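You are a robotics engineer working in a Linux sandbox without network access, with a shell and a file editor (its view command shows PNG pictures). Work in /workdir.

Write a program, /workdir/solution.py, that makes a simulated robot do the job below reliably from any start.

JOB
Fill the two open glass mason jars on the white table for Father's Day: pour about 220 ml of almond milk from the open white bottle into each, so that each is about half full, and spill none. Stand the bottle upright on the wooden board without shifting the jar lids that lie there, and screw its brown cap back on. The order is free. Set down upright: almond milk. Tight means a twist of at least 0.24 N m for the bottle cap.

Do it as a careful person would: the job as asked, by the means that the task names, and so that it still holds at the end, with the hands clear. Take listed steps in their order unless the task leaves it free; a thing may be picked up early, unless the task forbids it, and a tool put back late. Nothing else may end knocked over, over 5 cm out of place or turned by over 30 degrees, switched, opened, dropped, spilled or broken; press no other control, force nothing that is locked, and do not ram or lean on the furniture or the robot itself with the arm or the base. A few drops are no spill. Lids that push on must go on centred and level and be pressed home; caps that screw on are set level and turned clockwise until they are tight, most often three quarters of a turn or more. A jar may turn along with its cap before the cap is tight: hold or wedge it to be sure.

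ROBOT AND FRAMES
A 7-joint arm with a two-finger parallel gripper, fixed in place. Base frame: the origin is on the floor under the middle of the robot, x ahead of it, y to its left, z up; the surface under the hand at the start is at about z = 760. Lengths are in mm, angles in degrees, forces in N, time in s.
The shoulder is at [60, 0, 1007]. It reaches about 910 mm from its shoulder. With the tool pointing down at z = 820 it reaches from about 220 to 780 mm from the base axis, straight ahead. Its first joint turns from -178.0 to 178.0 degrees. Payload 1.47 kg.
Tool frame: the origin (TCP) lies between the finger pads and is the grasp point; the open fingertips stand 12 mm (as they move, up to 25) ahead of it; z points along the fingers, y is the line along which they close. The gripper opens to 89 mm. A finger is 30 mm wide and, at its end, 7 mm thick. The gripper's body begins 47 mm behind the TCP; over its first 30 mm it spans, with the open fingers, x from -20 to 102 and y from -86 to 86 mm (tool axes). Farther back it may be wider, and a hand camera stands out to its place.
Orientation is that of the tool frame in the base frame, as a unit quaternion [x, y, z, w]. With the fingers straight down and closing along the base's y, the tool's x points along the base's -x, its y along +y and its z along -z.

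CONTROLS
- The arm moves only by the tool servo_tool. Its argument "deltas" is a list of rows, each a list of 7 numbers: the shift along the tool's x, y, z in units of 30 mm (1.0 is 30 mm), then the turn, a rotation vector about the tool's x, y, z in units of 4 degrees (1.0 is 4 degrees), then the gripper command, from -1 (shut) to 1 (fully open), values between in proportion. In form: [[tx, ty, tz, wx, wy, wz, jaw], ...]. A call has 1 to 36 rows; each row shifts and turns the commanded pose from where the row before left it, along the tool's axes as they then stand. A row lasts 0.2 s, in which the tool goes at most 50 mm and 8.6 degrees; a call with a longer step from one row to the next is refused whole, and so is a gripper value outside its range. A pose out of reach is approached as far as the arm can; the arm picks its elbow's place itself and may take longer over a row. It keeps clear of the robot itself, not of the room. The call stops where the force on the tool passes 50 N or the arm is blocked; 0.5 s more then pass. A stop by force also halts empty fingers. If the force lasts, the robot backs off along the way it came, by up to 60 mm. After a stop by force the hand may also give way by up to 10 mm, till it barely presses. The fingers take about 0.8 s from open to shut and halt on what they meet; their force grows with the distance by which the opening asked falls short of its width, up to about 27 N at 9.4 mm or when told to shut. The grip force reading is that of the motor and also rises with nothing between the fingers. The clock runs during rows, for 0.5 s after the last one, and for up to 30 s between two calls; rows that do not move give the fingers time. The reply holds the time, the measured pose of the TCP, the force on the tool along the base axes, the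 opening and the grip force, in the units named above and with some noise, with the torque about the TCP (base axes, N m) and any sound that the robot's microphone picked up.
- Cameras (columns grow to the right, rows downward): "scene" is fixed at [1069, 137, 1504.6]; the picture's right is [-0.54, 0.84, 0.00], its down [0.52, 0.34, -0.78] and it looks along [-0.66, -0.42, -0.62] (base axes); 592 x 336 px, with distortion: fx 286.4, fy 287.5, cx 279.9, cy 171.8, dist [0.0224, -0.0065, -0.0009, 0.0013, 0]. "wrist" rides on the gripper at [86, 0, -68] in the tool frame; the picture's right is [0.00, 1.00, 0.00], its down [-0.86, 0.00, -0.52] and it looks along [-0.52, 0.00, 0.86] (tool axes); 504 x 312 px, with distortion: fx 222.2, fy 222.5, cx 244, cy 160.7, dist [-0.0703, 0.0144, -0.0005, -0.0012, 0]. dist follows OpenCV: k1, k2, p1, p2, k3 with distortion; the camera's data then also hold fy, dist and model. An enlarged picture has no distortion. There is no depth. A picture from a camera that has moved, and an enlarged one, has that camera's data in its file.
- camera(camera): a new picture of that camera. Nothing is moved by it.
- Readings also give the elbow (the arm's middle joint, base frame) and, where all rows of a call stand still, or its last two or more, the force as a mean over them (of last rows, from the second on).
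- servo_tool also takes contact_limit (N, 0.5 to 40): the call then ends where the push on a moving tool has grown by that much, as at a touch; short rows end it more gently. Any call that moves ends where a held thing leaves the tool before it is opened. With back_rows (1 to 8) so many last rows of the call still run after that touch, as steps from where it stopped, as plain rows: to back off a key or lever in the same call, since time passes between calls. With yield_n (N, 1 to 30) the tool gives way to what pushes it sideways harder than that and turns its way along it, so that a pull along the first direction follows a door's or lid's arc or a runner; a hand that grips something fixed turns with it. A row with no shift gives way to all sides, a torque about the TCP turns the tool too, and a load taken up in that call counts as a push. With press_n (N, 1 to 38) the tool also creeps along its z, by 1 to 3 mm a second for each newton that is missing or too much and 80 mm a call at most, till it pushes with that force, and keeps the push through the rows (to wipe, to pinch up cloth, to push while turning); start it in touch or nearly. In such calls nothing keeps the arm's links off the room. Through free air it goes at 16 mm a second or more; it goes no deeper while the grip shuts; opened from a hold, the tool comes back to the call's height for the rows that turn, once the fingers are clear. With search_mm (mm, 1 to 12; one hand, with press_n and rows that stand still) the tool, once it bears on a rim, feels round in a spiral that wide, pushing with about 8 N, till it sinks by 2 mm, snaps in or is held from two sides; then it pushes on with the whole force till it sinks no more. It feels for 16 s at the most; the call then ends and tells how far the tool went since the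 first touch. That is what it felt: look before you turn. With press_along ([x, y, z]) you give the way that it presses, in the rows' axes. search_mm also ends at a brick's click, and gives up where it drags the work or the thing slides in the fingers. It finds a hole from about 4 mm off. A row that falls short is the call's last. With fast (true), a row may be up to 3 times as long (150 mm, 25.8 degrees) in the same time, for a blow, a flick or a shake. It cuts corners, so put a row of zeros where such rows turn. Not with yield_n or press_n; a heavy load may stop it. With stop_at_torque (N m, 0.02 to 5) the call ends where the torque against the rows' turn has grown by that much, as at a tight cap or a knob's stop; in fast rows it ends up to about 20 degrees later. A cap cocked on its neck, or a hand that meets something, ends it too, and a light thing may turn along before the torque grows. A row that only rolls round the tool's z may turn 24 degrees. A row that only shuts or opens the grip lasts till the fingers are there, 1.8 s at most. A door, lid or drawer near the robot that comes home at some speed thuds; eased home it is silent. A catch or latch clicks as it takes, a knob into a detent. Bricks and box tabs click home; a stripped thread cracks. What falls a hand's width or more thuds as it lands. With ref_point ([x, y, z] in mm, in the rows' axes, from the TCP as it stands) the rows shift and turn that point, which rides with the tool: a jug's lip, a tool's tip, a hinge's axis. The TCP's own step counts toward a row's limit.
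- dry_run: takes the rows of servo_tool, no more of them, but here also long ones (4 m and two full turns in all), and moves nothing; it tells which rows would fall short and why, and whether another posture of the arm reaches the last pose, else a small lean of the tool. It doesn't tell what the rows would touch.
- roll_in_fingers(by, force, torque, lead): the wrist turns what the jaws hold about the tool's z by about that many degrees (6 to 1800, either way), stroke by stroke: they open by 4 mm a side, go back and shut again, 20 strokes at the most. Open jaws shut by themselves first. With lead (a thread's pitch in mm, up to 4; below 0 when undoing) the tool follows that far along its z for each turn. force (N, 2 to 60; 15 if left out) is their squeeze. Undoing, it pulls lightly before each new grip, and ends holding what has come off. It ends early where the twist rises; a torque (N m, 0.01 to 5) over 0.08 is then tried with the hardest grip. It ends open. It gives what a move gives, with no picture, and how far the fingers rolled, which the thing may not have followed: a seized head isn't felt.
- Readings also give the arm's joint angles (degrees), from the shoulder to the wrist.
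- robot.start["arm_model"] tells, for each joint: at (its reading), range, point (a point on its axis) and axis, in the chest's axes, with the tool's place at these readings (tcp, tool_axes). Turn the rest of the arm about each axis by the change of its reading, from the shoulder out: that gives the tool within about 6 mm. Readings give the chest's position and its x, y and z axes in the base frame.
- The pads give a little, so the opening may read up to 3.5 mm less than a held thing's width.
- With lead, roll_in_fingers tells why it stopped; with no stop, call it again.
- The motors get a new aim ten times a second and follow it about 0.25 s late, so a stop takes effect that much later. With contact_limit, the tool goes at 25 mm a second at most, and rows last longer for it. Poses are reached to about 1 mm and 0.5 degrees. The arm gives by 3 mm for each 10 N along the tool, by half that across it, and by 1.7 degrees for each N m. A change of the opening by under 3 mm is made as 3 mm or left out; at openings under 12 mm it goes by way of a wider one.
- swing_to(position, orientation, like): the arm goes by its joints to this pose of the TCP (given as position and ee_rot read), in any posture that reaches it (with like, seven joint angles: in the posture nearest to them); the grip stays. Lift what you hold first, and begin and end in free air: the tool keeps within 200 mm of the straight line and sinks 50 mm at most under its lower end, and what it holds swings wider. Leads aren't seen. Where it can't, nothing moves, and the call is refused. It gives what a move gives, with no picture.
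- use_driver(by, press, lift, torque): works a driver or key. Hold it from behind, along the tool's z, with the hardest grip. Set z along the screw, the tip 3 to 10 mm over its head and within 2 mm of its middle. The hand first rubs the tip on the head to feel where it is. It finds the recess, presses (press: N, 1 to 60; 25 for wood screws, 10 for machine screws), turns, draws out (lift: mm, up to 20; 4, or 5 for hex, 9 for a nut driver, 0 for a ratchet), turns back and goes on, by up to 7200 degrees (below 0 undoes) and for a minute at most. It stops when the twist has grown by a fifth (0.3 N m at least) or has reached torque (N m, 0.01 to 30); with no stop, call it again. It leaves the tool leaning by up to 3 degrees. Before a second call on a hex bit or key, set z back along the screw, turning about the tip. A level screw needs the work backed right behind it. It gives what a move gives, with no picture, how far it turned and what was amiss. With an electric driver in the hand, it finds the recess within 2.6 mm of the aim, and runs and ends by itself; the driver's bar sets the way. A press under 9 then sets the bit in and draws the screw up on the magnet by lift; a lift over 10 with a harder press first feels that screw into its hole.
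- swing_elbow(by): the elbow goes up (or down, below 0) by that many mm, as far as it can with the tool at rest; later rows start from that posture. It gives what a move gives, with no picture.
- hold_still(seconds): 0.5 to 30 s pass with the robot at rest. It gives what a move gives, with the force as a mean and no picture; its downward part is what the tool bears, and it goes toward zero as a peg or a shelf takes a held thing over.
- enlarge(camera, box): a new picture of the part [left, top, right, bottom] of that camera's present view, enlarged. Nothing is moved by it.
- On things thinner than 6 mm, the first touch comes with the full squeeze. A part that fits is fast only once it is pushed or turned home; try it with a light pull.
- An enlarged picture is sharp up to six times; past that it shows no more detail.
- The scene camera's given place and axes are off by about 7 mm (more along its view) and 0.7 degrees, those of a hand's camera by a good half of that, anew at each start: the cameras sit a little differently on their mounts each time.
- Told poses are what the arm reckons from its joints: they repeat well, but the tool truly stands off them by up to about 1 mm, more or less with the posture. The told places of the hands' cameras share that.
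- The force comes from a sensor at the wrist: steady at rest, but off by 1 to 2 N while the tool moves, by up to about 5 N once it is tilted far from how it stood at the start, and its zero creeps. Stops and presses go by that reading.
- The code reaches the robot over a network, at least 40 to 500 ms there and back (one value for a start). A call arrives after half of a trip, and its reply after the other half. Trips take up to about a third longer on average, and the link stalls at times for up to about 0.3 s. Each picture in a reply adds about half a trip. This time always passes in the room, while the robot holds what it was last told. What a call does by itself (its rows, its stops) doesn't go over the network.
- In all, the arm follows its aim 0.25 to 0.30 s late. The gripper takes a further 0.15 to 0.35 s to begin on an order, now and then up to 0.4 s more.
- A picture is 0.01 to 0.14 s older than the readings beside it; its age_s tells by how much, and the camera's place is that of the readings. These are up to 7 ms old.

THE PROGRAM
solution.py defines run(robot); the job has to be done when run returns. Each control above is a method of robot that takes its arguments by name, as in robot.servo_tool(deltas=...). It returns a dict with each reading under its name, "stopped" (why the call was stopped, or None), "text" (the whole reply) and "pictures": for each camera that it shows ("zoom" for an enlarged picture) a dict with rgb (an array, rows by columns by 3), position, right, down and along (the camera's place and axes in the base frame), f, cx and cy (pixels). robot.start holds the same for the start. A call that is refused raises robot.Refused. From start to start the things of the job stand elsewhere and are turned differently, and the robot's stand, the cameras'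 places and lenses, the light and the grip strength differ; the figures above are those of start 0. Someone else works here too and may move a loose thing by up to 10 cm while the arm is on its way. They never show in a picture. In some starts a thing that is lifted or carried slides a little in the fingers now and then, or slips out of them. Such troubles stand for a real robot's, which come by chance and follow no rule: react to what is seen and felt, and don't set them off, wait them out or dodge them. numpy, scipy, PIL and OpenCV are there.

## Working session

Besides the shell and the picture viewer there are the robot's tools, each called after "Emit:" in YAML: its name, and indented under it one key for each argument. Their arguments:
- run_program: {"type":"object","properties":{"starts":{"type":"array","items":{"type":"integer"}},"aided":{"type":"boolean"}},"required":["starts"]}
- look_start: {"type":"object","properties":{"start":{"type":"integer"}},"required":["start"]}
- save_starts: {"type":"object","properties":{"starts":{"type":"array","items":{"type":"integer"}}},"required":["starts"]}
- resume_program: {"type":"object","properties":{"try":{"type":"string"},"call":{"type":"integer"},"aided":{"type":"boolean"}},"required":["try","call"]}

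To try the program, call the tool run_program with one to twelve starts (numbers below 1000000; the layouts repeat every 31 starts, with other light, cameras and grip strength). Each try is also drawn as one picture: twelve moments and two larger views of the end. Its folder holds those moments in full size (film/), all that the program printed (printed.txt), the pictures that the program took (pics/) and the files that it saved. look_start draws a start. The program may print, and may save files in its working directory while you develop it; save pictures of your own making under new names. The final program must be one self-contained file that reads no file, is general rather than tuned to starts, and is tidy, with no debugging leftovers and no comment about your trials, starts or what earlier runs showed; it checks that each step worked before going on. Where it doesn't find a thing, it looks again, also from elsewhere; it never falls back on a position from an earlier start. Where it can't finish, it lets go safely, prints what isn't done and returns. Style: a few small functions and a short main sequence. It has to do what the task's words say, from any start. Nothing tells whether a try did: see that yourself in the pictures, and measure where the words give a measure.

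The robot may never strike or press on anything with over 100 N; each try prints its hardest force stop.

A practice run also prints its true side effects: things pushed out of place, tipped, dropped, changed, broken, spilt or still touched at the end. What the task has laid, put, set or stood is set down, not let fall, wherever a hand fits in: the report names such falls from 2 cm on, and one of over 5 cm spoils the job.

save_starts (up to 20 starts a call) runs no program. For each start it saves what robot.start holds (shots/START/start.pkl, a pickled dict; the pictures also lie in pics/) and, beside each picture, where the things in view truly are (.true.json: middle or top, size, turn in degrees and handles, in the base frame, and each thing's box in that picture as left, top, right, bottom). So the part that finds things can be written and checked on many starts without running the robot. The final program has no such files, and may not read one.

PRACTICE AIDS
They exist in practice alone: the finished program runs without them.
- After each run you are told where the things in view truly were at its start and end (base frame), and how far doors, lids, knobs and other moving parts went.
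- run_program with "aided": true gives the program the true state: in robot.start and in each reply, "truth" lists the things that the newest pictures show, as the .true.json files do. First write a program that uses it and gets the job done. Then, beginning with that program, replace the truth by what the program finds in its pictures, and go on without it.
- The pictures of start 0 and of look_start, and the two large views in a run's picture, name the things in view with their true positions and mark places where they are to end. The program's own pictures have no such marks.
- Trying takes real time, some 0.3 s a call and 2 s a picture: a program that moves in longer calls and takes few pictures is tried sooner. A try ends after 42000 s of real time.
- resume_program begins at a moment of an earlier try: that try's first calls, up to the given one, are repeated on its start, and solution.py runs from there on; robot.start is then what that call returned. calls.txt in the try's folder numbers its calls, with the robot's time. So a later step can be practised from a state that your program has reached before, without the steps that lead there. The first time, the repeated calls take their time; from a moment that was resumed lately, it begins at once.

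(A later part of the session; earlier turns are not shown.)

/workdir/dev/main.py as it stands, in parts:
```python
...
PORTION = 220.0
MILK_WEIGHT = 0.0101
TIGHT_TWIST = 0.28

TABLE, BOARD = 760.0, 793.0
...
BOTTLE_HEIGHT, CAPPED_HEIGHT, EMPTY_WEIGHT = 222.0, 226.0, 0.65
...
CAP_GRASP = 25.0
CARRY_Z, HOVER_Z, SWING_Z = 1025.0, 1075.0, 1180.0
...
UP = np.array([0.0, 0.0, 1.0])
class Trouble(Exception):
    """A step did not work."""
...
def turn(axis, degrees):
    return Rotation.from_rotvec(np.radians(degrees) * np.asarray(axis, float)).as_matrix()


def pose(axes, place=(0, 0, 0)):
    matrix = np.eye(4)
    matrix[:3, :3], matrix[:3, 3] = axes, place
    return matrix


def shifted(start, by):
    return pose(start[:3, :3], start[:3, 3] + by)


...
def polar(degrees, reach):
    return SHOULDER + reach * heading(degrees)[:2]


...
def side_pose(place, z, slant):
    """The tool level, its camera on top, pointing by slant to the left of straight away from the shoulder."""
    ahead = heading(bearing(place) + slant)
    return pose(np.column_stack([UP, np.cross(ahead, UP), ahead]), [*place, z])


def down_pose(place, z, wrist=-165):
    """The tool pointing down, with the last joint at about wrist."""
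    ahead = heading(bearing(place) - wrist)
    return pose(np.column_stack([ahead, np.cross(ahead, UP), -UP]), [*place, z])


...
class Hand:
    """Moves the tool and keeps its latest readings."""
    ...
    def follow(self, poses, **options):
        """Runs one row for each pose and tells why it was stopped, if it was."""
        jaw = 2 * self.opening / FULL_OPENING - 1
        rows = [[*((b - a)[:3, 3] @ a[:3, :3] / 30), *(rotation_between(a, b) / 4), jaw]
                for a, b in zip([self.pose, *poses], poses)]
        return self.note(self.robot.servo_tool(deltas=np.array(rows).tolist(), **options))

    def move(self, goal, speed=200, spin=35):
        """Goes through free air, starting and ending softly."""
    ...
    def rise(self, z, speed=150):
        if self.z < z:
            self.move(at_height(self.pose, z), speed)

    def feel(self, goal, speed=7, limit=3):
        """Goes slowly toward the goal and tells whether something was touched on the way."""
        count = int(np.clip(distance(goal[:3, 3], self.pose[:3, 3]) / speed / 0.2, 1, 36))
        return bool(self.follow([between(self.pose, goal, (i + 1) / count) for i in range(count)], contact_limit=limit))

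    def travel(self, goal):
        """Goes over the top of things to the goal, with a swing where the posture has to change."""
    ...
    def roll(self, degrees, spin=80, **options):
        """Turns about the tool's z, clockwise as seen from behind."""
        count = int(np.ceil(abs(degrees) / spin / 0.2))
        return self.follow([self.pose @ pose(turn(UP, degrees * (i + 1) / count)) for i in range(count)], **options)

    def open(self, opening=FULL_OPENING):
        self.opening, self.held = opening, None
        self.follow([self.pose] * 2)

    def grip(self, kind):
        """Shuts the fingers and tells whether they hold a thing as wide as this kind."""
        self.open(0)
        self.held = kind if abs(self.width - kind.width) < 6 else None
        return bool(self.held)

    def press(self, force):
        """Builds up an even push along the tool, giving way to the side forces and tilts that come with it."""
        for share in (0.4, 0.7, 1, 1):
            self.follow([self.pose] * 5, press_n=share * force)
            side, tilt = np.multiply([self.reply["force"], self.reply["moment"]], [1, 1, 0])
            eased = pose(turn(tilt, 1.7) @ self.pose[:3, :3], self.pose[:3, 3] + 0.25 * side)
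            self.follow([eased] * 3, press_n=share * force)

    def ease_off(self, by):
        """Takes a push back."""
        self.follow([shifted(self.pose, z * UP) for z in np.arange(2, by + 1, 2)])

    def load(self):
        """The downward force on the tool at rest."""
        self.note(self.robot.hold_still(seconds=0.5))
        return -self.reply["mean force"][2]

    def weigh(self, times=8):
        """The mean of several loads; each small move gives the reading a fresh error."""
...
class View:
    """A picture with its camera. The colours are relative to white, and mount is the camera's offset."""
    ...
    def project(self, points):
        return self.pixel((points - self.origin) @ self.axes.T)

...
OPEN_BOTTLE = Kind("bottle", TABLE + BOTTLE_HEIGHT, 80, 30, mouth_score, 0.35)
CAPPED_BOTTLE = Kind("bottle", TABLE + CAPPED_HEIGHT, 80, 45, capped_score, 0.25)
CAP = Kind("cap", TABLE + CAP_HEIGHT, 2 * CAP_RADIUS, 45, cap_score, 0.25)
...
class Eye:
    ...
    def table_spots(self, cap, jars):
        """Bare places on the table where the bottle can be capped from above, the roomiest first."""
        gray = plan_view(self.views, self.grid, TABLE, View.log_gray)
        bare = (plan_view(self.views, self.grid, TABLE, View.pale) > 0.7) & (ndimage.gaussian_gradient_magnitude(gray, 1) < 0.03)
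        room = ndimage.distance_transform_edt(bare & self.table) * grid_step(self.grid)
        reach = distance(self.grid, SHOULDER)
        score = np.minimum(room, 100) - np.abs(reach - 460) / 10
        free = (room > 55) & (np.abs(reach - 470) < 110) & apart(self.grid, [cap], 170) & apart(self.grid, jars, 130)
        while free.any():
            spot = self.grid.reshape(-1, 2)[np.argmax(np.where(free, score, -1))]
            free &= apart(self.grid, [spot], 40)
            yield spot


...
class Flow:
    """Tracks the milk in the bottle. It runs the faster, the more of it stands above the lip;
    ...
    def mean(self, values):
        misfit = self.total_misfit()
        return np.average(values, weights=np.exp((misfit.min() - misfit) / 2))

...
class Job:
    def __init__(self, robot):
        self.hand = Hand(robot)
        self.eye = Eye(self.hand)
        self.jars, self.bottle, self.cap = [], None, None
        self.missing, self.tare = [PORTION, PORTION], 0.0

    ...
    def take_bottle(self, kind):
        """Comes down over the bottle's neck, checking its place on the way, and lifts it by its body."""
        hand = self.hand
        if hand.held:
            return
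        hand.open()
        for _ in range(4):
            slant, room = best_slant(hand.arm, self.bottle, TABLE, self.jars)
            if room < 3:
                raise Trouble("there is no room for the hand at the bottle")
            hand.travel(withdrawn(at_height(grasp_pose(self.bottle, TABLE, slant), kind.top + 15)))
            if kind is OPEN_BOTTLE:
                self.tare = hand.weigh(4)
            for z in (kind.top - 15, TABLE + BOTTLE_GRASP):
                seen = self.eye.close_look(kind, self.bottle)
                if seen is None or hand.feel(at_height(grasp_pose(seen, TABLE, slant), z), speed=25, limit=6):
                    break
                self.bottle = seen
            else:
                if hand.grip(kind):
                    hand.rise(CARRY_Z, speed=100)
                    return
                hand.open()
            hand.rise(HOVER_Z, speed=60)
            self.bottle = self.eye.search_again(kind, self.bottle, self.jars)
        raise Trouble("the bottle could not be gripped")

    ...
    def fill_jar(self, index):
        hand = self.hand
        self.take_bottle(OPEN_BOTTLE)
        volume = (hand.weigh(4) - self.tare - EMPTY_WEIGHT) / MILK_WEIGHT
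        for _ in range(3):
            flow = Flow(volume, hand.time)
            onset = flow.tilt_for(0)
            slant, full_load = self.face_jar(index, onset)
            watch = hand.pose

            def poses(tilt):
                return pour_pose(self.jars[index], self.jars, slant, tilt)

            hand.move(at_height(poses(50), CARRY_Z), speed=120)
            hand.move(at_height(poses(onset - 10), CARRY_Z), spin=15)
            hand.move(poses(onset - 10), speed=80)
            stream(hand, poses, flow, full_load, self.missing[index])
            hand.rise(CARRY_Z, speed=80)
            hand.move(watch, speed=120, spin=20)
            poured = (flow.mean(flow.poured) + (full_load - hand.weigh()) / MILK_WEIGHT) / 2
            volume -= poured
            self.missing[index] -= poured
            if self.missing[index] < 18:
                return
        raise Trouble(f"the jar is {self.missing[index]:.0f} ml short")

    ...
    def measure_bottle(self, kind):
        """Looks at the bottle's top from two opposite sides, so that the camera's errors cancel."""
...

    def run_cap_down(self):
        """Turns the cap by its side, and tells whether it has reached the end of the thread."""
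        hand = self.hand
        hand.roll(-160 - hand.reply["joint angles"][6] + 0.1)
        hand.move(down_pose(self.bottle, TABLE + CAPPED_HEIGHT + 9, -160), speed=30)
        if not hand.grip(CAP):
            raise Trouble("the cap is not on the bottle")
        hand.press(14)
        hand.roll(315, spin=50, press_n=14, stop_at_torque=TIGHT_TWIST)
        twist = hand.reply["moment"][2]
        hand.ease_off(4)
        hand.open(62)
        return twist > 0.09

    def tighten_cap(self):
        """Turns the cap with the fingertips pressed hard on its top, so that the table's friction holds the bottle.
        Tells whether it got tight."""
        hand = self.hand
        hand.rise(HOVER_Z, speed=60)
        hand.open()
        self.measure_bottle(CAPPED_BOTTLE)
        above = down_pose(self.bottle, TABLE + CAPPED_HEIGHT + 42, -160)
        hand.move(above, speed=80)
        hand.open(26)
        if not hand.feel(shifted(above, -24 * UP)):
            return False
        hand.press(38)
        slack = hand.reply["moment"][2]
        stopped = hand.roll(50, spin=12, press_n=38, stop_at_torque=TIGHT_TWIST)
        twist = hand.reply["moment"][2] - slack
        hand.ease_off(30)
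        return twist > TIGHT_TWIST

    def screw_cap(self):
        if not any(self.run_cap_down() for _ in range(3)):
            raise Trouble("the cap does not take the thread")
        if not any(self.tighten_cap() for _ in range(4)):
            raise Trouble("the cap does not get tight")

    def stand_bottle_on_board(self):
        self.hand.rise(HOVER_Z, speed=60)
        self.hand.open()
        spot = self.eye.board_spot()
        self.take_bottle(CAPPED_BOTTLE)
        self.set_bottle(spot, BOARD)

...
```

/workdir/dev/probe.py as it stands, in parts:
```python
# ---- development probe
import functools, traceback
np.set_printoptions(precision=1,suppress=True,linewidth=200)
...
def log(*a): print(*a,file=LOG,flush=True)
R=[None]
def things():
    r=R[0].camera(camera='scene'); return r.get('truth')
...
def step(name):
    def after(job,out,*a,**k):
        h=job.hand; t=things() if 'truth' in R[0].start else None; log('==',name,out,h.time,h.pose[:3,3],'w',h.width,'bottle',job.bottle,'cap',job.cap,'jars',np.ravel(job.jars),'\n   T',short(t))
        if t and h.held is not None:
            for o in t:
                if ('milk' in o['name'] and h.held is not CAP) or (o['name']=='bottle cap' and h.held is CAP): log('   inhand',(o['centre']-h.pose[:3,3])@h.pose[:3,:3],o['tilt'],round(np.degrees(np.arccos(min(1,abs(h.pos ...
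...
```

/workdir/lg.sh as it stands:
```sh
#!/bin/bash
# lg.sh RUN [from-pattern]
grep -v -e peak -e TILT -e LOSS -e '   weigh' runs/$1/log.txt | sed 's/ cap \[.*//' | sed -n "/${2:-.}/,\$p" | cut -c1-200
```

```bash
cd /workdir && ls -l --time-style=full-iso runs/021_start*/{log.txt,film.png,solution.py} | awk '{print $7,$9}'; for s in 2 3 6; do ./lg.sh 021_start$s | sed '/== take_cap/,$d' | cut -c1-150; echo; done
```

```text
00:00:00.000000000 runs/021_start2/film.png
08:09:57.676751841 runs/021_start2/log.txt
07:30:33.764870583 runs/021_start2/solution.py
00:00:00.000000000 runs/021_start3/film.png
07:59:20.308728546 runs/021_start3/log.txt
07:30:33.573039014 runs/021_start3/solution.py
00:00:00.000000000 runs/021_start6/film.png
08:04:11.604739193 runs/021_start6/log.txt
07:30:32.862237696 runs/021_start6/solution.py
mount [-4.8 -1.4  3.3] white [186. 199. 229.]
   look jar 882.0 [588.9 -63.1] -> [589.3 -62.6] from [ 549.   -56.5 1089.2]
   look jar 882.0 [ 637.6 -189.4] -> [ 638.1 -187.7] from [ 599.3 -178.1 1089. ]
   look cap 777.0 [ 417.4 -297.7] -> [ 418.8 -298.8] from [ 386.1 -272.5 1090.6]
   look bottle 982.0 [ 601.7 -449. ] -> [ 603.6 -448.3] from [ 499.2 -363.7 1090.4]
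== look_round None 69.0 [ 499.2 -363.7 1090.4] w 88.8 bottle [ 603.6 -448.3]
   T tle 607 -450 871 y92 t0 | jar 641 -189 821 y-15 t0 | jar 592 -63 821 y97 t0 | cap 420 -300 768 y-90 t0
   look bottle 982.0 [ 603.6 -448.3] -> [ 608.9 -447.9] from [ 557.9 -459.1 1036.4]
   look bottle 982.0 [ 608.9 -447.9] -> [ 608.6 -448.2] from [ 607.4 -447.   967.8]
== take_bottle None 104.2 [ 605.  -450.4 1023.6] w 78.5 bottle [ 608.6 -448.2]
   T tle 608 -451 1034 y91 t0 | jar 641 -189 821 y-15 t0 | jar 592 -63 821 y97 t0 | cap 420 -300 768 y-90 t0
   inhand [10.4  1.3  2.8] 0 0.0
   slant 67.5
   look jar 882.0 [589.3 -62.6] -> [587.9 -62.2] from [ 427.  -121.5 1026.6]
== face_jar (np.float64(67.5), np.float64(6.7325)) 136.8 [ 427.  -121.5 1026.6] w 78.8 bottle [ 608.6 -448.2]
   T tle 436 -122 1033 y132 t50 | jar 641 -189 821 y-15 t0 | jar 592 -63 821 y97 t0 | cap 420 -300 768 y-90 t0
   inhand [10.3  0.3  4. ] 50 50.0
   lip [583.4 -58.9 920. ] joints [-49.4, 21.3, 13.3, 139.5, 80.9, 88.2, -90.3]
   FLOW v0 567 -> 578 rate 24.5 power 1.29 scale 0.938 poured 216 misfit 0.5
== fill_jar None 192.8 [ 428.  -121.1 1027.1] w 78.8 bottle [ 608.6 -448.2]
   T tle 437 -122 1034 y132 t50 | jar 641 -189 821 y-15 t0 | jar 592 -63 821 y97 t0 | cap 420 -300 768 y-90 t0
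   inhand [10.8  0.1  3.6] 50 49.8
== take_bottle None 192.8 [ 428.  -121.1 1027.1] w 78.8 bottle [ 608.6 -448.2]
   T tle 437 -122 1034 y132 t50 | jar 641 -189 821 y-15 t0 | jar 592 -63 821 y97 t0 | cap 420 -300 768 y-90 t0
   inhand [10.8  0.1  3.6] 50 49.8
   slant 90.0
   look jar 882.0 [ 638.1 -187.7] -> [ 638.6 -186.5] from [ 489.  -277.7 1024.6]
== face_jar (np.float64(90.0), np.float64(4.16625)) 223.3 [ 489.  -277.7 1024.6] w 78.8 bottle [ 608.6 -448.2]
   T tle 497 -277 1031 y143 t50 | jar 641 -189 821 y-15 t0 | jar 592 -63 821 y97 t0 | cap 420 -300 768 y-90 t0
   inhand [ 9.8 -0.2  3.2] 50 50.1
   lip [ 630.5 -185.7  906.7] joints [-52.3, 41.9, 5.8, 101.8, 63.0, 104.4, -69.0]
   FLOW v0 316 -> 341 rate 24.7 power 1.28 scale 0.942 poured 216 misfit 1.2
== fill_jar None 279.0 [ 489.  -277.6 1024. ] w 78.5 bottle [ 608.6 -448.2]
   T tle 497 -277 1031 y144 t50 | jar 641 -189 821 y-15 t0 | jar 592 -63 821 y97 t0 | cap 420 -300 768 y-90 t0
   inhand [10.2 -0.6  3.1] 50 50.0
== take_bottle None 279.0 [ 489.  -277.6 1024. ] w 78.5 bottle [ 608.6 -448.2]
   T tle 497 -277 1031 y144 t50 | jar 641 -189 821 y-15 t0 | jar 592 -63 821 y97 t0 | cap 420 -300 768 y-90 t0
   inhand [10.2 -0.6  3.1] 50 50.0
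   stop 297.6 [409.1, 300.9, 860.3] [0.1, 0.1, 0.0] [0.02, 0.01, 0.04] 78.5 row 27: the force on the tool changed b []
== set_bottle None 305.1 [ 445.6  275.8 1045.4] w 88.8 bottle [406.7 302.3]
   T tle 406 303 871 y-136 t0 | jar 641 -189 821 y-15 t0 | jar 592 -63 821 y97 t0
   look cap 777.0 [ 418.8 -298.8] -> [ 419.5 -298.5] from [ 418.8 -297.5 1073.8]
   look cap 777.0 [ 419.5 -298.5] -> [ 418.8 -297.7] from [ 419.9 -298.1  859.9]

mount [-3.   1.  -2.5] white [174. 184. 207.]
   look jar 882.0 [453.   20.3] -> [454.   18.1] from [ 415.    16.2 1089. ]
   look jar 882.0 [ 576.3 -147.3] -> [ 577.3 -148.1] from [ 538.9 -136.8 1091.1]
   look cap 777.0 [ 320.7 -249.7] -> [ 320.8 -249.8] from [ 291.8 -222.3 1089.8]
   look bottle 982.0 [ 477.6 -266.1] -> [ 477.3 -266.8] from [ 444.2 -243.5 1088.8]
== look_round None 62.4 [ 444.2 -243.5 1088.8] w 88.9 bottle [ 477.3 -266.8]
   T tle 478 -267 871 y-157 t0 | jar 579 -149 821 y-21 t0 | jar 456 18 821 y103 t0 | cap 320 -250 768 y-90 t0
   look bottle 982.0 [ 477.3 -266.8] -> [ 478.6 -265.6] from [ 451.4 -305.7 1037.1]
   look bottle 982.0 [ 478.6 -265.6] -> [ 477.6 -265.3] from [ 477.5 -266.9  967. ]
== take_bottle None 92.8 [ 478.5 -267.3 1024.9] w 79.6 bottle [ 477.6 -265.3]
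   T tle 480 -266 1037 y-157 t0 | jar 579 -149 821 y-21 t0 | jar 456 18 821 y103 t0 | cap 320 -250 768 y-90 t0
   inhand [12.1  0.5  1.9] 0 0.1
   slant 67.5
   look jar 882.0 [454.   18.1] -> [451.6  12.5] from [ 302.9  -66.3 1025.1]
== face_jar (np.float64(67.5), np.float64(6.91625)) 120.5 [ 302.9  -66.3 1025.1] w 80.1 bottle [ 477.6 -265.3]
   T tle 311 -68 1032 y-134 t50 | jar 579 -149 821 y-21 t0 | jar 456 18 821 y103 t0 | cap 320 -250 768 y-90 t0
   inhand [10.7 -0.   1.2] 50 49.9
   lip [446.6  20.8 921.5] joints [-40.3, 8.3, -3.0, 159.6, 66.9, 95.1, -99.9]
   FLOW v0 580 -> 578 rate 24.6 power 1.30 scale 0.932 poured 219 misfit 1.6
== fill_jar None 171.2 [ 302.3  -67.  1025.8] w 80.1 bottle [ 477.6 -265.3]
   T tle 311 -69 1033 y-135 t50 | jar 579 -149 821 y-21 t0 | jar 456 18 821 y103 t0 | cap 320 -250 768 y-90 t0
   inhand [11.4  0.2  1.1] 50 49.9
== take_bottle None 171.2 [ 302.3  -67.  1025.8] w 80.1 bottle [ 477.6 -265.3]
   T tle 311 -69 1033 y-135 t50 | jar 579 -149 821 y-21 t0 | jar 456 18 821 y103 t0 | cap 320 -250 768 y-90 t0
   inhand [11.4  0.2  1.1] 50 49.9
   slant 82.5
   look jar 882.0 [ 577.3 -148.1] -> [ 578.1 -147.9] from [ 422.  -222.1 1025.2]
== face_jar (np.float64(82.5), np.float64(4.845)) 197.7 [ 422.  -222.1 1025.2] w 80.1 bottle [ 477.6 -265.3]
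   T tle 430 -225 1033 y-138 t50 | jar 579 -149 821 y-21 t0 | jar 456 18 821 y103 t0 | cap 320 -250 768 y-90 t0
   inhand [11.5 -0.5  0.5] 50 49.7
   lip [ 569.5 -145.6  910.1] joints [-40.0, 29.4, -9.7, 124.2, 69.4, 104.7, -82.1]
   FLOW v0 383 -> 351 rate 24.8 power 1.31 scale 0.954 poured 215 misfit 3.2
== fill_jar None 249.5 [ 422.5 -222.  1025.4] w 80.1 bottle [ 477.6 -265.3]
   T tle 431 -224 1033 y-138 t50 | jar 579 -149 821 y-21 t0 | jar 456 18 821 y103 t0 | cap 320 -250 768 y-90 t0
   inhand [11.5 -0.3  1.6] 50 49.8
== take_bottle None 249.5 [ 422.5 -222.  1025.4] w 80.1 bottle [ 477.6 -265.3]
   T tle 431 -224 1033 y-138 t50 | jar 579 -149 821 y-21 t0 | jar 456 18 821 y103 t0 | cap 320 -250 768 y-90 t0
   inhand [11.5 -0.3  1.6] 50 49.8
   stop 267.6 [329.0, 374.5, 860.0] [0.2, -0.2, -0.6] [-0.04, 0.12, -0.04] 80.1 row 28: the force on the tool changed b []
== set_bottle None 274.7 [ 370.5  357.6 1045. ] w 88.9 bottle [326.7 374.8]
   T tle 328 375 871 y-55 t0 | jar 579 -149 821 y-21 t0 | jar 456 18 821 y103 t0
   look cap 777.0 [ 320.8 -249.8] -> [ 320.5 -250.3] from [ 321.2 -250.9 1075.5]
   look cap 777.0 [ 320.5 -250.3] -> [ 318.7 -248.4] from [ 320.8 -249.9  859.6]

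mount [ 0.4 -0.7  0.4] white [189. 202. 231.]
   look jar 882.0 [ 376.7 -361.5] -> [ 376.7 -361.2] from [ 350.6 -330.2 1089.6]
   look jar 882.0 [ 258.9 -435.6] -> [ 258.8 -435.1] from [ 241.  -399.6 1090. ]
   look cap 777.0 [ 118.  -401.5] -> [ 118.3 -401.2] from [ 113.2 -362.7 1091.2]
   look bottle 982.0 [ 130.5 -737.7] -> [ 130.5 -739. ] from [ 113.4 -567.1 1088.6]
== look_round None 58.4 [ 113.4 -567.1 1088.6] w 88.9 bottle [ 130.5 -739. ]
   T tle 132 -743 871 y-30 t0 | jar 262 -438 821 y-154 t0 | jar 380 -363 821 y-31 t0 | cap 120 -403 768 y-135 t0
   look bottle 982.0 [ 130.5 -739. ] -> [ 134.5 -743.7] from [  94.4 -709.4 1036.9]
   look bottle 982.0 [ 134.5 -743.7] -> [ 133.7 -743.2] from [ 132.5 -742.3  967.4]
== take_bottle None 90.1 [ 132.9 -742.8 1024. ] w 78.3 bottle [ 133.7 -743.2]
   T tle 134 -744 1035 y-29 t0 | jar 262 -438 821 y-154 t0 | jar 380 -363 821 y-31 t0 | cap 120 -403 768 y-135 t0
   inhand [11.   0.2  1.6] 0 0.1
   slant 60.0
   look jar 882.0 [ 376.7 -361.2] -> [ 381.7 -360.1] from [ 227.3 -275.3 1026.6]
== face_jar (np.float64(60.0), np.float64(8.99625)) 119.7 [ 227.3 -275.3 1026.6] w 78.3 bottle [ 133.7 -743.2]
   T tle 230 -283 1034 y18 t50 | jar 262 -438 821 y-154 t0 | jar 380 -363 821 y-31 t0 | cap 120 -403 768 y-135 t0
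   inhand [10.9 -0.5  1.1] 50 50.0
   lip [ 375.2 -352.5  921.4] joints [-88.3, 12.2, 8.1, 154.3, 88.1, 88.9, -97.6]
   FLOW v0 603 -> 569 rate 23.5 power 1.30 scale 0.926 poured 219 misfit 5.1
== fill_jar None 172.8 [ 227.7 -275.5 1026.5] w 78.3 bottle [ 133.7 -743.2]
   T tle 231 -283 1033 y18 t50 | jar 262 -438 821 y-154 t0 | jar 380 -363 821 y-31 t0 | cap 120 -403 768 y-135 t0
   inhand [10.3  0.2  1.7] 50 50.0
== take_bottle None 172.8 [ 227.7 -275.5 1026.5] w 78.3 bottle [ 133.7 -743.2]
   T tle 231 -283 1033 y18 t50 | jar 262 -438 821 y-154 t0 | jar 380 -363 821 y-31 t0 | cap 120 -403 768 y-135 t0
   inhand [10.3  0.2  1.7] 50 50.0
   slant 67.5
   look jar 882.0 [ 258.8 -435.1] -> [ 265.2 -436.7] from [ 124.9 -326.7 1025. ]
== face_jar (np.float64(67.5), np.float64(6.65125)) 198.8 [ 124.9 -326.7 1025. ] w 78.3 bottle [ 133.7 -743.2]
   T tle 127 -335 1032 y9 t50 | jar 262 -438 821 y-154 t0 | jar 380 -363 821 y-31 t0 | cap 120 -403 768 y-135 t0
   inhand [10.9  0.   1.8] 50 50.0
   lip [ 258.3 -427.2  912.5] joints [-93.3, 15.2, -7.1, 148.6, 78.9, 95.1, -90.8]
   FLOW v0 426 -> 357 rate 23.0 power 1.30 scale 0.937 poured 219 misfit 2.1
== fill_jar None 252.9 [ 124.3 -326.7 1024.6] w 78.3 bottle [ 133.7 -743.2]
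   T tle 126 -335 1032 y10 t49 | jar 262 -438 821 y-154 t0 | jar 380 -363 821 y-31 t0 | cap 120 -403 768 y-135 t0
   inhand [11.2 -0.2  1.4] 49 49.5
== take_bottle None 252.9 [ 124.3 -326.7 1024.6] w 78.3 bottle [ 133.7 -743.2]
   T tle 126 -335 1032 y10 t49 | jar 262 -438 821 y-154 t0 | jar 380 -363 821 y-31 t0 | cap 120 -403 768 y-135 t0
   inhand [11.2 -0.2  1.4] 49 49.5
   stop 271.4 [519.8, 25.1, 860.4] [-1.1, 0.8, -1.6] [0.19, 0.1, -0.16] 78.3 row 27: the force on the tool changed b []
== set_bottle None 278.5 [ 534.1  -17.3 1045.1] w 88.9 bottle [519.2  27.3]
   T tle 520 27 871 y119 t0 | jar 262 -438 821 y-154 t0 | jar 380 -363 821 y-31 t0
   look cap 777.0 [ 118.3 -401.2] -> [ 119.4 -404.6] from [ 118.4 -400.2 1074.6]
   look cap 777.0 [ 119.4 -404.6] -> [ 118.7 -405. ] from [ 119.1 -403.7  860. ]
```

View /workdir/runs/021_start6/film.png

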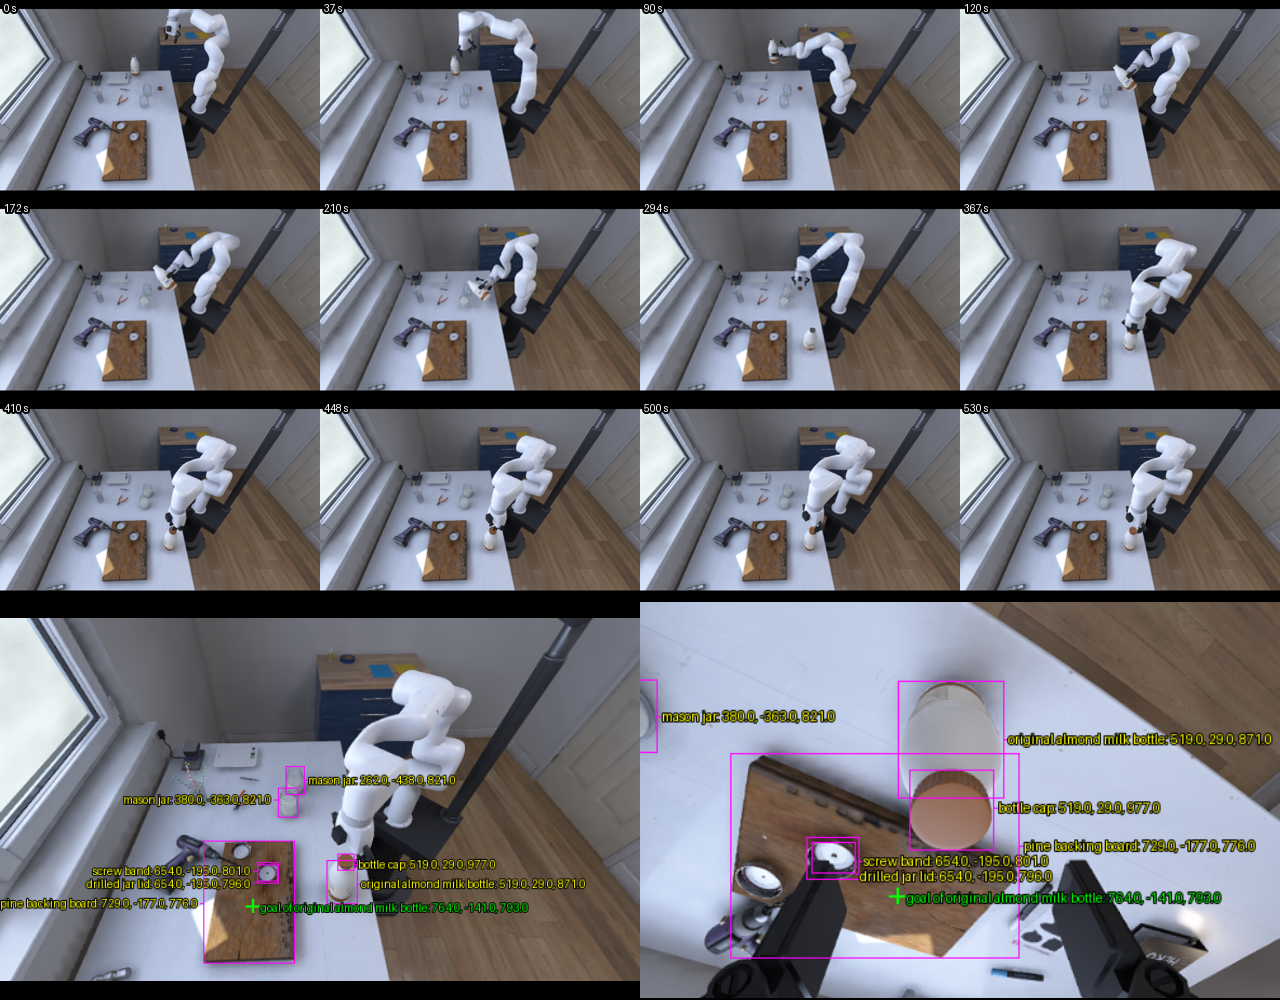

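```bash
cd /workdir && for s in 2 3 6; do grep -e weigh -e FLOW runs/021_start$s/log.txt | tr '\n' ';' | sed 's/   */ /g'; echo; done; grep -e TILT -e LOSS runs/021_start6/log.txt | tr '\n' ';' | sed 's/   */ /g'; echo; python3 - <<'EOF'
import json
t=json.load(open('shots/6/pics/000_scene.true.json'))
for o in (t if isinstance(t,list) else t['things']):
    if 'board' in o['name']: print(o)
EOF
grep -B1 'look' runs/021_start*/log.txt | grep -v '^--' | sed 's/.*log.txt.//' | paste - - | grep peak | sed 's/ *peak 0.5 \[[^]]*\]//; s/\[.*//' | awk '{a[$3$4]=a[$3$4]" "$1} END{for(k in a) print k,a[k]}'
```

```text
 weigh 87.8 0.385; weigh 113.6 6.758; weigh 136.8 6.732; FLOW v0 567 -> 578 rate 24.5 power 1.29 scale 0.938 poured 216 misfit 0.5; weigh 192.8 4.23; weigh 202.5 4.225; weigh 223.3 4.166; FLOW v0 316 -> 341 rate 24.7 power 1.28 scale 0.942 poured 216 misfit 1.2; weigh 279.0 1.986;
 weigh 77.9 0.31; weigh 100.8 6.815; weigh 120.5 6.916; FLOW v0 580 -> 578 rate 24.6 power 1.30 scale 0.932 poured 219 misfit 1.6; weigh 171.2 4.735; weigh 179.3 4.828; weigh 197.7 4.845; FLOW v0 383 -> 351 rate 24.8 power 1.31 scale 0.954 poured 215 misfit 3.2; weigh 249.5 2.645;
 weigh 75.1 1.628; weigh 98.4 8.365; weigh 119.7 8.996; FLOW v0 603 -> 569 rate 23.5 power 1.30 scale 0.926 poured 219 misfit 5.1; weigh 172.8 6.664; weigh 181.0 6.577; weigh 198.8 6.651; FLOW v0 426 -> 357 rate 23.0 power 1.30 scale 0.937 poured 219 misfit 2.1; weigh 252.9 4.458;
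 TILT 130.30 130.40 68.47; TILT 130.77 131.57 81.76; LOSS 132.55 0.316 poured 28 speed 19.5; LOSS 133.75 0.476 poured 41 speed 12.0; TILT 134.47 134.67 83.20; LOSS 135.65 0.456 poured 60 speed 15.4; LOSS 136.75 0.596 poured 74 speed 11.3; TILT 137.57 137.77 84.66; LOSS 138.75 0.856 poured 97 speed 15.6; LOSS 139.85 1.066 poured 114 speed 11.7; TILT 140.57 140.77 86.04; LOSS 141.85 1.286 poured 139 speed 15.2; LOSS 142.95 1.456 poured 154 speed 11.4; TILT 143.67 143.87 86.84; LOSS 144.85 1.816 poured 178 speed 11.9; LOSS 145.95 1.906 poured 189 speed 9.0; TILT 146.67 146.87 87.54; LOSS 147.85 1.906 poured 204 speed 9.6; TILT 149.87 150.87 70.54; TILT 209.80 209.90 73.63; TILT 210.27 211.07 86.90; LOSS 212.05 0.141 poured 20 speed 15.2; LOSS 213.25 0.161 poured 15 speed 4.9; TILT 213.97 214.17 89.37; LOSS 215.15 0.361 poured 39 speed 16.8; LOSS 216.25 0.511 poured 54 speed 12.3; TILT 217.27 217.47 90.83; LOSS 218.45 0.821 poured 83 speed 15.0; LOSS 219.55 0.941 poured 97 speed 11.1; TILT 220.37 220.57 92.54; LOSS 221.55 1.341 poured 128 speed 15.6; LOSS 222.65 1.491 poured 143 speed 11.6; TILT 223.37 223.57 94.03; LOSS 224.55 1.601 poured 167 speed 14.0; LOSS 225.65 1.781 poured 181 speed 10.6; TILT 226.47 226.67 94.73; LOSS 227.65 2.131 poured 204 speed 9.4; TILT 229.57 230.57 77.73;
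{'name': 'backing board', 'top': [764.0, -141.0, 793.0], 'size': [260.0, 220.0], 'yaw': -135.0}
982.0  look look look look look look look look
jar882.0  0.59 0.56 0.37 0.42 0.59 0.53
cap777.0  0.59 0.61 0.68 0.6
986.0  look look look look look look look look look look look look look look look
777.0  look look look look look
882.0  look look look look look look
None58.4  ==
bottle982.0  0.67 0.66 0.55 0.56 0.54 0.74
None69.0  ==
```

```bash
cd /workdir && cat > dev/x2.py <<'EOF'

def run(robot):
    import pickle
    hand=Hand(robot); D=[]
    def rec(tag,n=3):
        start=hand.pose
        for i in range(n):
            hand.follow([shifted(start, UP * 3 * (1 - i % 2))]); f=hand.reply['force']
            hand.load(); D.append((tag,hand.time,hand.pose,f,hand.reply['mean force'],hand.reply['moment']))
    for a in (-80,30):
        hand.travel(down_pose(polar(a,400),1180)); rec('down')
    for a in (0,-60):
        base=side_pose(polar(a,500),1120,70)
        if a==0: hand.travel(base)
        for t in ((0,50,70,90,110) if a==0 else (110,90,70,50,0)):
            hand.move(base@pose(turn(UP,t))); rec(t)
    pickle.dump((hand.arm.tool,D),open('bias.pkl','wb'))
EOF
cat dev/main.py dev/x2.py > solution.py
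```

```text
(no output)
```

Emit:
run_program:
  starts: [6,2,7,8,9]
  aided: true

```text
start 6: the program ran to its end; ended at 112 s after 89 calls; force stops 0; side effects: none; picture: runs/022_start6/film.png
truly, at the start (base frame, mm): original almond milk bottle middle [132.0, -743.0, 871.0], turned -30.0 degrees; mason jar middle [262.0, -438.0, 821.0], turned -154.0 degrees; mason jar middle [380.0, -363.0, 821.0], turned -31.0 degrees; backing board top [764.0, -141.0, 793.0], turned -135.0 degrees; bottle cap middle [120.0, -403.0, 768.0], turned -135.0 degrees
truly, at the end (base frame, mm): original almond milk bottle middle [132.0, -743.0, 871.0], turned -30.0 degrees; mason jar middle [262.0, -438.0, 821.0], turned -154.0 degrees; mason jar middle [380.0, -363.0, 821.0], turned -31.0 degrees; backing board top [764.0, -141.0, 793.0], turned -135.0 degrees; bottle cap middle [120.0, -403.0, 768.0], turned -135.0 degrees; clippers handle middle [469.0, -540.0, 765.0], turned to 20.0 degrees (shut 0.0, open 20.0); wire clippers middle [486.0, -573.0, 765.0], turned 25.0 degrees; centre punch middle [367.0, -646.0, 765.0], turned -60.0 degrees
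truly, parts that move: clippers handle turns from 0 (shut) to 20 (open) degrees: 20 at the start, 20 to 20 on the way, 20 at the end

start 2: the program ran to its end; ended at 126 s after 89 calls; force stops 0; side effects: none; picture: runs/022_start2/film.png
truly, at the start (base frame, mm): original almond milk bottle middle [607.0, -450.0, 871.0], turned 92.0 degrees; mason jar middle [641.0, -189.0, 821.0], turned -15.0 degrees; mason jar middle [592.0, -63.0, 821.0], turned 97.0 degrees; backing board top [690.0, 340.0, 793.0], turned -90.0 degrees
truly, at the end (base frame, mm): original almond milk bottle middle [607.0, -450.0, 871.0], turned 92.0 degrees; mason jar middle [641.0, -189.0, 821.0], turned -15.0 degrees; mason jar middle [592.0, -63.0, 821.0], turned 97.0 degrees; backing board top [690.0, 340.0, 793.0], turned -90.0 degrees; bottle cap middle [420.0, -300.0, 768.0], turned -90.0 degrees
truly, parts that move: clippers handle turns from 0 (shut) to 20 (open) degrees: 20 at the start, 20 to 20 on the way, 20 at the end

start 7: the program ran to its end; ended at 143 s after 89 calls; force stops 0; side effects: none; picture: runs/022_start7/film.png
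truly, at the start (base frame, mm): original almond milk bottle middle [124.0, -606.0, 871.0], turned -71.0 degrees; mason jar middle [288.0, -564.0, 821.0], turned -121.0 degrees; mason jar middle [435.0, -398.0, 821.0], turned 4.0 degrees; backing board top [728.0, -177.0, 793.0], turned -135.0 degrees; screw band middle [619.0, -230.0, 801.0], turned -74.0 degrees; drilled jar lid middle [619.0, -230.0, 796.0], turned -74.0 degrees
truly, at the end (base frame, mm): original almond milk bottle middle [124.0, -606.0, 871.0], turned -71.0 degrees; mason jar middle [288.0, -564.0, 821.0], turned -121.0 degrees; mason jar middle [435.0, -398.0, 821.0], turned 4.0 degrees; backing board top [728.0, -177.0, 793.0], turned -135.0 degrees; clippers handle middle [433.0, -575.0, 765.0], turned to 20.0 degrees (shut 0.0, open 20.0); bottle cap middle [85.0, -438.0, 768.0], turned -135.0 degrees; wire clippers middle [451.0, -608.0, 765.0], turned 25.0 degrees; centre punch middle [332.0, -682.0, 765.0], turned -60.0 degrees
truly, parts that move: clippers handle turns from 0 (shut) to 20 (open) degrees: 20 at the start, 20 to 20 on the way, 20 at the end

start 8: the program ran to its end; ended at 122 s after 89 calls; force stops 0; side effects: none; picture: runs/022_start8/film.png
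truly, at the start (base frame, mm): original almond milk bottle middle [446.0, -375.0, 871.0], turned -119.0 degrees; mason jar middle [575.0, -55.0, 821.0], turned 11.0 degrees; mason jar middle [527.0, 78.0, 821.0], turned -21.0 degrees; backing board top [590.0, 440.0, 793.0], turned -90.0 degrees; bottle cap middle [320.0, -200.0, 768.0], turned -90.0 degrees
truly, at the end (base frame, mm): original almond milk bottle middle [446.0, -375.0, 871.0], turned -119.0 degrees; mason jar middle [575.0, -55.0, 821.0], turned 11.0 degrees; mason jar middle [527.0, 78.0, 821.0], turned -21.0 degrees; backing board top [590.0, 440.0, 793.0], turned -90.0 degrees; bottle cap middle [320.0, -200.0, 768.0], turned -90.0 degrees
truly, parts that move: clippers handle turns from 0 (shut) to 20 (open) degrees: 20 at the start, 20 to 20 on the way, 20 at the end; drill chuck turns from 0 (shut) to 360 (open) degrees: -0 at the start, -0 to -0 on the way, -0 at the end

start 9: the program ran to its end; ended at 112 s after 89 calls; force stops 0; side effects: none; picture: runs/022_start9/film.png
truly, at the start (base frame, mm): original almond milk bottle middle [57.0, -666.0, 871.0], turned -127.0 degrees; mason jar middle [306.0, -394.0, 821.0], turned -172.0 degrees; mason jar middle [496.0, -468.0, 821.0], turned 150.0 degrees; backing board top [728.0, -177.0, 793.0], turned -135.0 degrees; bottle cap middle [85.0, -438.0, 768.0], turned -135.0 degrees; clippers handle middle [433.0, -575.0, 765.0], turned to 20.0 degrees (shut 0.0, open 20.0)
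truly, at the end (base frame, mm): original almond milk bottle middle [57.0, -666.0, 871.0], turned -127.0 degrees; mason jar middle [306.0, -394.0, 821.0], turned -172.0 degrees; mason jar middle [496.0, -468.0, 821.0], turned 150.0 degrees; backing board top [728.0, -177.0, 793.0], turned -135.0 degrees; clippers handle middle [433.0, -575.0, 765.0], turned to 20.0 degrees (shut 0.0, open 20.0); bottle cap middle [85.0, -438.0, 768.0], turned -135.0 degrees; wire clippers middle [451.0, -608.0, 765.0], turned 25.0 degrees; centre punch middle [332.0, -682.0, 765.0], turned -60.0 degrees
truly, parts that move: clippers handle turns from 0 (shut) to 20 (open) degrees: 20 at the start, 20 to 20 on the way, 20 at the end
```

```bash
cd /workdir && cat > dev/b1.py <<'EOF'
import pickle,numpy as np
np.set_printoptions(precision=2,suppress=True,linewidth=200)
for s in (6,2,7,8,9):
    T0,D=pickle.load(open(f'runs/022_start{s}/bias.pkl','rb'))
    R=np.array([d[2][:3,:3] for d in D]); F=np.array([d[4] for d in D]); t=np.array([d[1] for d in D]); R0=T0[:3,:3]
    print(s,'Fz',F[:,2].reshape(-1,3).mean(1))
    for name,A in (('b',R-R0),('b+creepT',np.concatenate([R-R0,R*t[:,None,None]/100],2)),('b+creepB',np.concatenate([R-R0,np.eye(3)*t[:,None,None]/100],2))):
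        x=np.linalg.lstsq(A.reshape(-1,A.shape[2]),F.ravel(),rcond=None)[0]; r=F-A@x
        print('  ',name,x,'rms',r.std(0),'grp',r.reshape(-1,3,3).mean(1).std(0), 'within',F.reshape(-1,3,3).std(1,ddof=1).mean(0))
    if s==6:
        for k in range(0,len(D),3): print(D[k][0],F[k:k+3].mean(0),R[k].T@F[k:k+3].mean(0),R[k][2])
EOF
python3 dev/b1.py
```

```text
6 Fz [-0.25 -0.06 -1.94 -2.   -1.83 -1.87 -1.87 -2.23 -2.24 -2.38 -2.31 -2.41]
   b [-0.09  0.08 -1.02] rms [0.6  0.46 0.39] grp [0.59 0.45 0.37] within [0.12 0.1  0.11]
   b+creepT [-0.23 -0.32 -1.77  0.21  0.85  2.09] rms [0.27 0.38 0.26] grp [0.24 0.37 0.24] within [0.12 0.1  0.11]
   b+creepB [-0.3   0.01 -0.25  0.43 -0.1  -2.23] rms [0.25 0.28 0.39] grp [0.23 0.26 0.38] within [0.12 0.1  0.11]
down [-0.03  0.19 -0.25] [ 0.19 -0.05  0.25] [ 0.  0. -1.]
down [ 0.02  0.19 -0.06] [-0.07  0.18  0.06] [ 0.   -0.01 -1.  ]
0 [-0.55  0.04 -1.94] [-1.94 -0.54 -0.15] [ 1.  0. -0.]
50 [-0.6   0.09 -2.  ] [-1.74  1.15 -0.13] [ 0.64 -0.77  0.  ]
70 [-0.53 -0.04 -1.83] [-1.09  1.55 -0.22] [ 0.35 -0.94  0.  ]
90 [-0.69 -0.16 -1.87] [-0.6   1.87 -0.4 ] [ 0.   -1.    0.01]
110 [-0.79  0.14 -1.87] [-0.09  2.03 -0.13] [-0.34 -0.94 -0.  ]
110 [ 0.03 -0.12 -2.23] [0.87 2.05 0.  ] [-0.34 -0.94  0.  ]
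90 [-0.04 -0.14 -2.24] [ 0.14  2.24 -0.07] [-0. -1.  0.]
70 [-0.06 -0.21 -2.38] [-0.62  2.31 -0.1 ] [ 0.34 -0.94  0.  ]
50 [-0.02  0.09 -2.31] [-1.55  1.72  0.  ] [ 0.64 -0.77 -0.  ]
0 [ 0.   -0.12 -2.41] [-2.41  0.12 -0.02] [ 1. -0. -0.]
2 Fz [-0.08 -0.15 -0.35 -0.51 -0.53 -0.56 -0.62 -0.44 -0.29 -0.35 -0.21 -0.08]
   b [ 0.25  0.19 -0.22] rms [0.18 0.1  0.15] grp [0.17 0.09 0.14] within [0.07 0.06 0.08]
   b+creepT [ 0.19  0.22 -0.39  0.09 -0.13  0.4 ] rms [0.16 0.1  0.13] grp [0.15 0.08 0.1 ] within [0.07 0.06 0.08]
   b+creepB [ 0.14  0.14 -0.33  0.41 -0.05  0.02] rms [0.13 0.1  0.14] grp [0.12 0.09 0.12] within [0.07 0.06 0.08]
7 Fz [-0.03 -0.03  0.05  0.05  0.03  0.11  0.07  0.07 -0.02  0.04  0.05  0.09]
   b [ 0.01 -0.08 -0.04] rms [0.14 0.09 0.1 ] grp [0.12 0.07 0.05] within [0.09 0.05 0.1 ]
   b+creepT [ 0.05 -0.12  0.05 -0.07  0.1  -0.17] rms [0.11 0.09 0.1 ] grp [0.08 0.08 0.05] within [0.09 0.05 0.1 ]
   b+creepB [ 0.05  0.01 -0.02 -0.11  0.17  0.06] rms [0.12 0.08 0.1 ] grp [0.09 0.06 0.05] within [0.09 0.05 0.1 ]
8 Fz [-0.34 -0.18 -1.27 -1.22 -1.19 -1.29 -1.19  0.87  0.89  0.74  0.66  0.77]
   b [-0.66 -0.47  0.11] rms [0.34 0.48 1.01] grp [0.33 0.47 1.01] within [0.12 0.09 0.15]
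   b+creepT [-0.98 -0.7  -0.32  0.82  0.31  1.06] rms [0.56 0.39 0.92] grp [0.55 0.38 0.91] within [0.12 0.09 0.15]
   b+creepB [-0.54  0.14  0.26 -0.31  1.38  0.07] rms [0.31 0.53 0.93] grp [0.29 0.53 0.92] within [0.12 0.09 0.15]
9 Fz [-0.07 -0.05 -0.22 -0.14  0.01 -0.16  0.17  0.02  0.08  0.17 -0.08  0.01]
   b [-0.12  0.18  0.07] rms [0.25 0.23 0.21] grp [0.18 0.18 0.14] within [0.18 0.16 0.17]
   b+creepT [-0.14  0.32  0.02  0.01 -0.4   0.11] rms [0.24 0.24 0.19] grp [0.17 0.19 0.1 ] within [0.18 0.16 0.17]
   b+creepB [-0.21  0.04 -0.16  0.4  -0.31  0.31] rms [0.24 0.19 0.19] grp [0.18 0.13 0.09] within [0.18 0.16 0.17]
```

```bash
cd /workdir && python3 - <<'EOF'
s=open('dev/main.py').read()
def rep(a,b,n=1):
    global s
    assert s.count(a)==n,(a,s.count(a))
    s=s.replace(a,b)
rep('TIGHT_TWIST = 0.28\n','TIGHT_TWISTS = (0.34, 0.32, 0.3, 0.27)\n')
rep('for share in (0.4, 0.7, 1, 1):','for share in (0.5, 1, 1):')
rep('self.missing, self.tare = [PORTION, PORTION], 0.0','self.missing, self.volume = [PORTION, PORTION], 0.0')
rep('''            if kind is OPEN_BOTTLE:
                self.tare = hand.weigh(4)
''','''            tare = hand.weigh(4)
''')
rep('''                    hand.rise(CARRY_Z, speed=100)
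                    return
''','''                    hand.rise(CARRY_Z, speed=100)
                    self.volume = (hand.weigh(4) - tare - EMPTY_WEIGHT) / MILK_WEIGHT
                    return
''')
rep('''        volume = (hand.weigh(4) - self.tare - EMPTY_WEIGHT) / MILK_WEIGHT
''','')
rep('Flow(volume, hand.time)','Flow(self.volume, hand.time)')
rep('            volume -= poured\n','            self.volume = flow.mean(flow.volume) - poured\n')
i=s.index('    def run_cap_down'); j=s.index('    def stand_bottle_on_board')
s=s[:i]+'''    def run_cap_down(self):
        """Turns the cap by its side until the bottle turns along."""
        hand = self.hand
        hand.move(down_pose(self.bottle, TABLE + CAPPED_HEIGHT + 9, -160), speed=30)
        if not hand.grip(CAP):
            raise Trouble("the cap is not on the bottle")
        hand.press(14)
        hand.roll(315, spin=50, press_n=14, stop_at_torque=TIGHT_TWISTS[0])
        hand.ease_off(4)
        hand.open(62)

    def tighten_cap(self):
        """Turns the cap with the fingertips pressed hard on its top, so that the table's friction holds the bottle.
        Tells whether the cap is right down and has stood the twist."""
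        hand, top = self.hand, TABLE + CAPPED_HEIGHT + CAP_GRASP
        self.measure_bottle(CAPPED_BOTTLE)
        hand.open(26)
        for twist in TIGHT_TWISTS:
            hand.move(down_pose(self.bottle, top + 17, -160), speed=80)
            if not hand.feel(down_pose(self.bottle, top - 7, -160)) or hand.z > top + 2:
                return False
            hand.press(38)
            stopped = hand.roll(40, spin=12, press_n=38, stop_at_torque=twist)
            hand.ease_off(30)
            if stopped and "torque" in stopped:
                return True
            hand.rise(top + 17, speed=30)
        return False

    def screw_cap(self):
        for _ in range(3):
            self.run_cap_down()
            self.clear_hand()
            tight = self.tighten_cap()
            self.clear_hand()
            if tight:
                return
        raise Trouble("the cap does not get tight")

    def clear_hand(self):
        self.hand.rise(HOVER_Z, speed=60)
        self.hand.open()

'''+s[j:]
rep('''        self.hand.rise(HOVER_Z, speed=60)
        self.hand.open()
        spot = self''','''        spot = self''')
open('dev/main.py','w').write(s)
p=open('dev/probe.py').read()
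p=p.replace("log('==',name,out,h.time,","log('==',name,out if out is None or out in (True,False) else '',h.time,'real %.0f cpu %.0f'%(time.time()-T0,time.process_time()),").replace('import functools, traceback','import functools, traceback, time\nT0=time.time()')
p=p.replace("h=job.hand; t=things()","h=job.hand; J[0]=job\n        if name=='take_bottle' and h.time==J[1]: return\n        J[1]=h.time; t=things()").replace("R=[None]","R=[None]; J=[None,0]")
p+='''    try:
        pic=robot.camera(camera='scene')['pictures']['scene']; v=View(pic,255.)
        for jar in J[0].jars:
            u,w=v.project(np.array([*jar,825.])); d=100*pic['f']/np.linalg.norm(v.origin-[*jar,825])
            robot.enlarge(camera='scene',box=[int(u-d),int(w-d),int(u+d),int(w+d)])
    except Exception as e: log('no level pictures',e)
'''
open('dev/probe.py','w').write(p)
EOF
cat dev/main.py dev/probe.py > solution.py; python3 -c "import ast;ast.parse(open('solution.py').read())"
```

```text
(no output)
```

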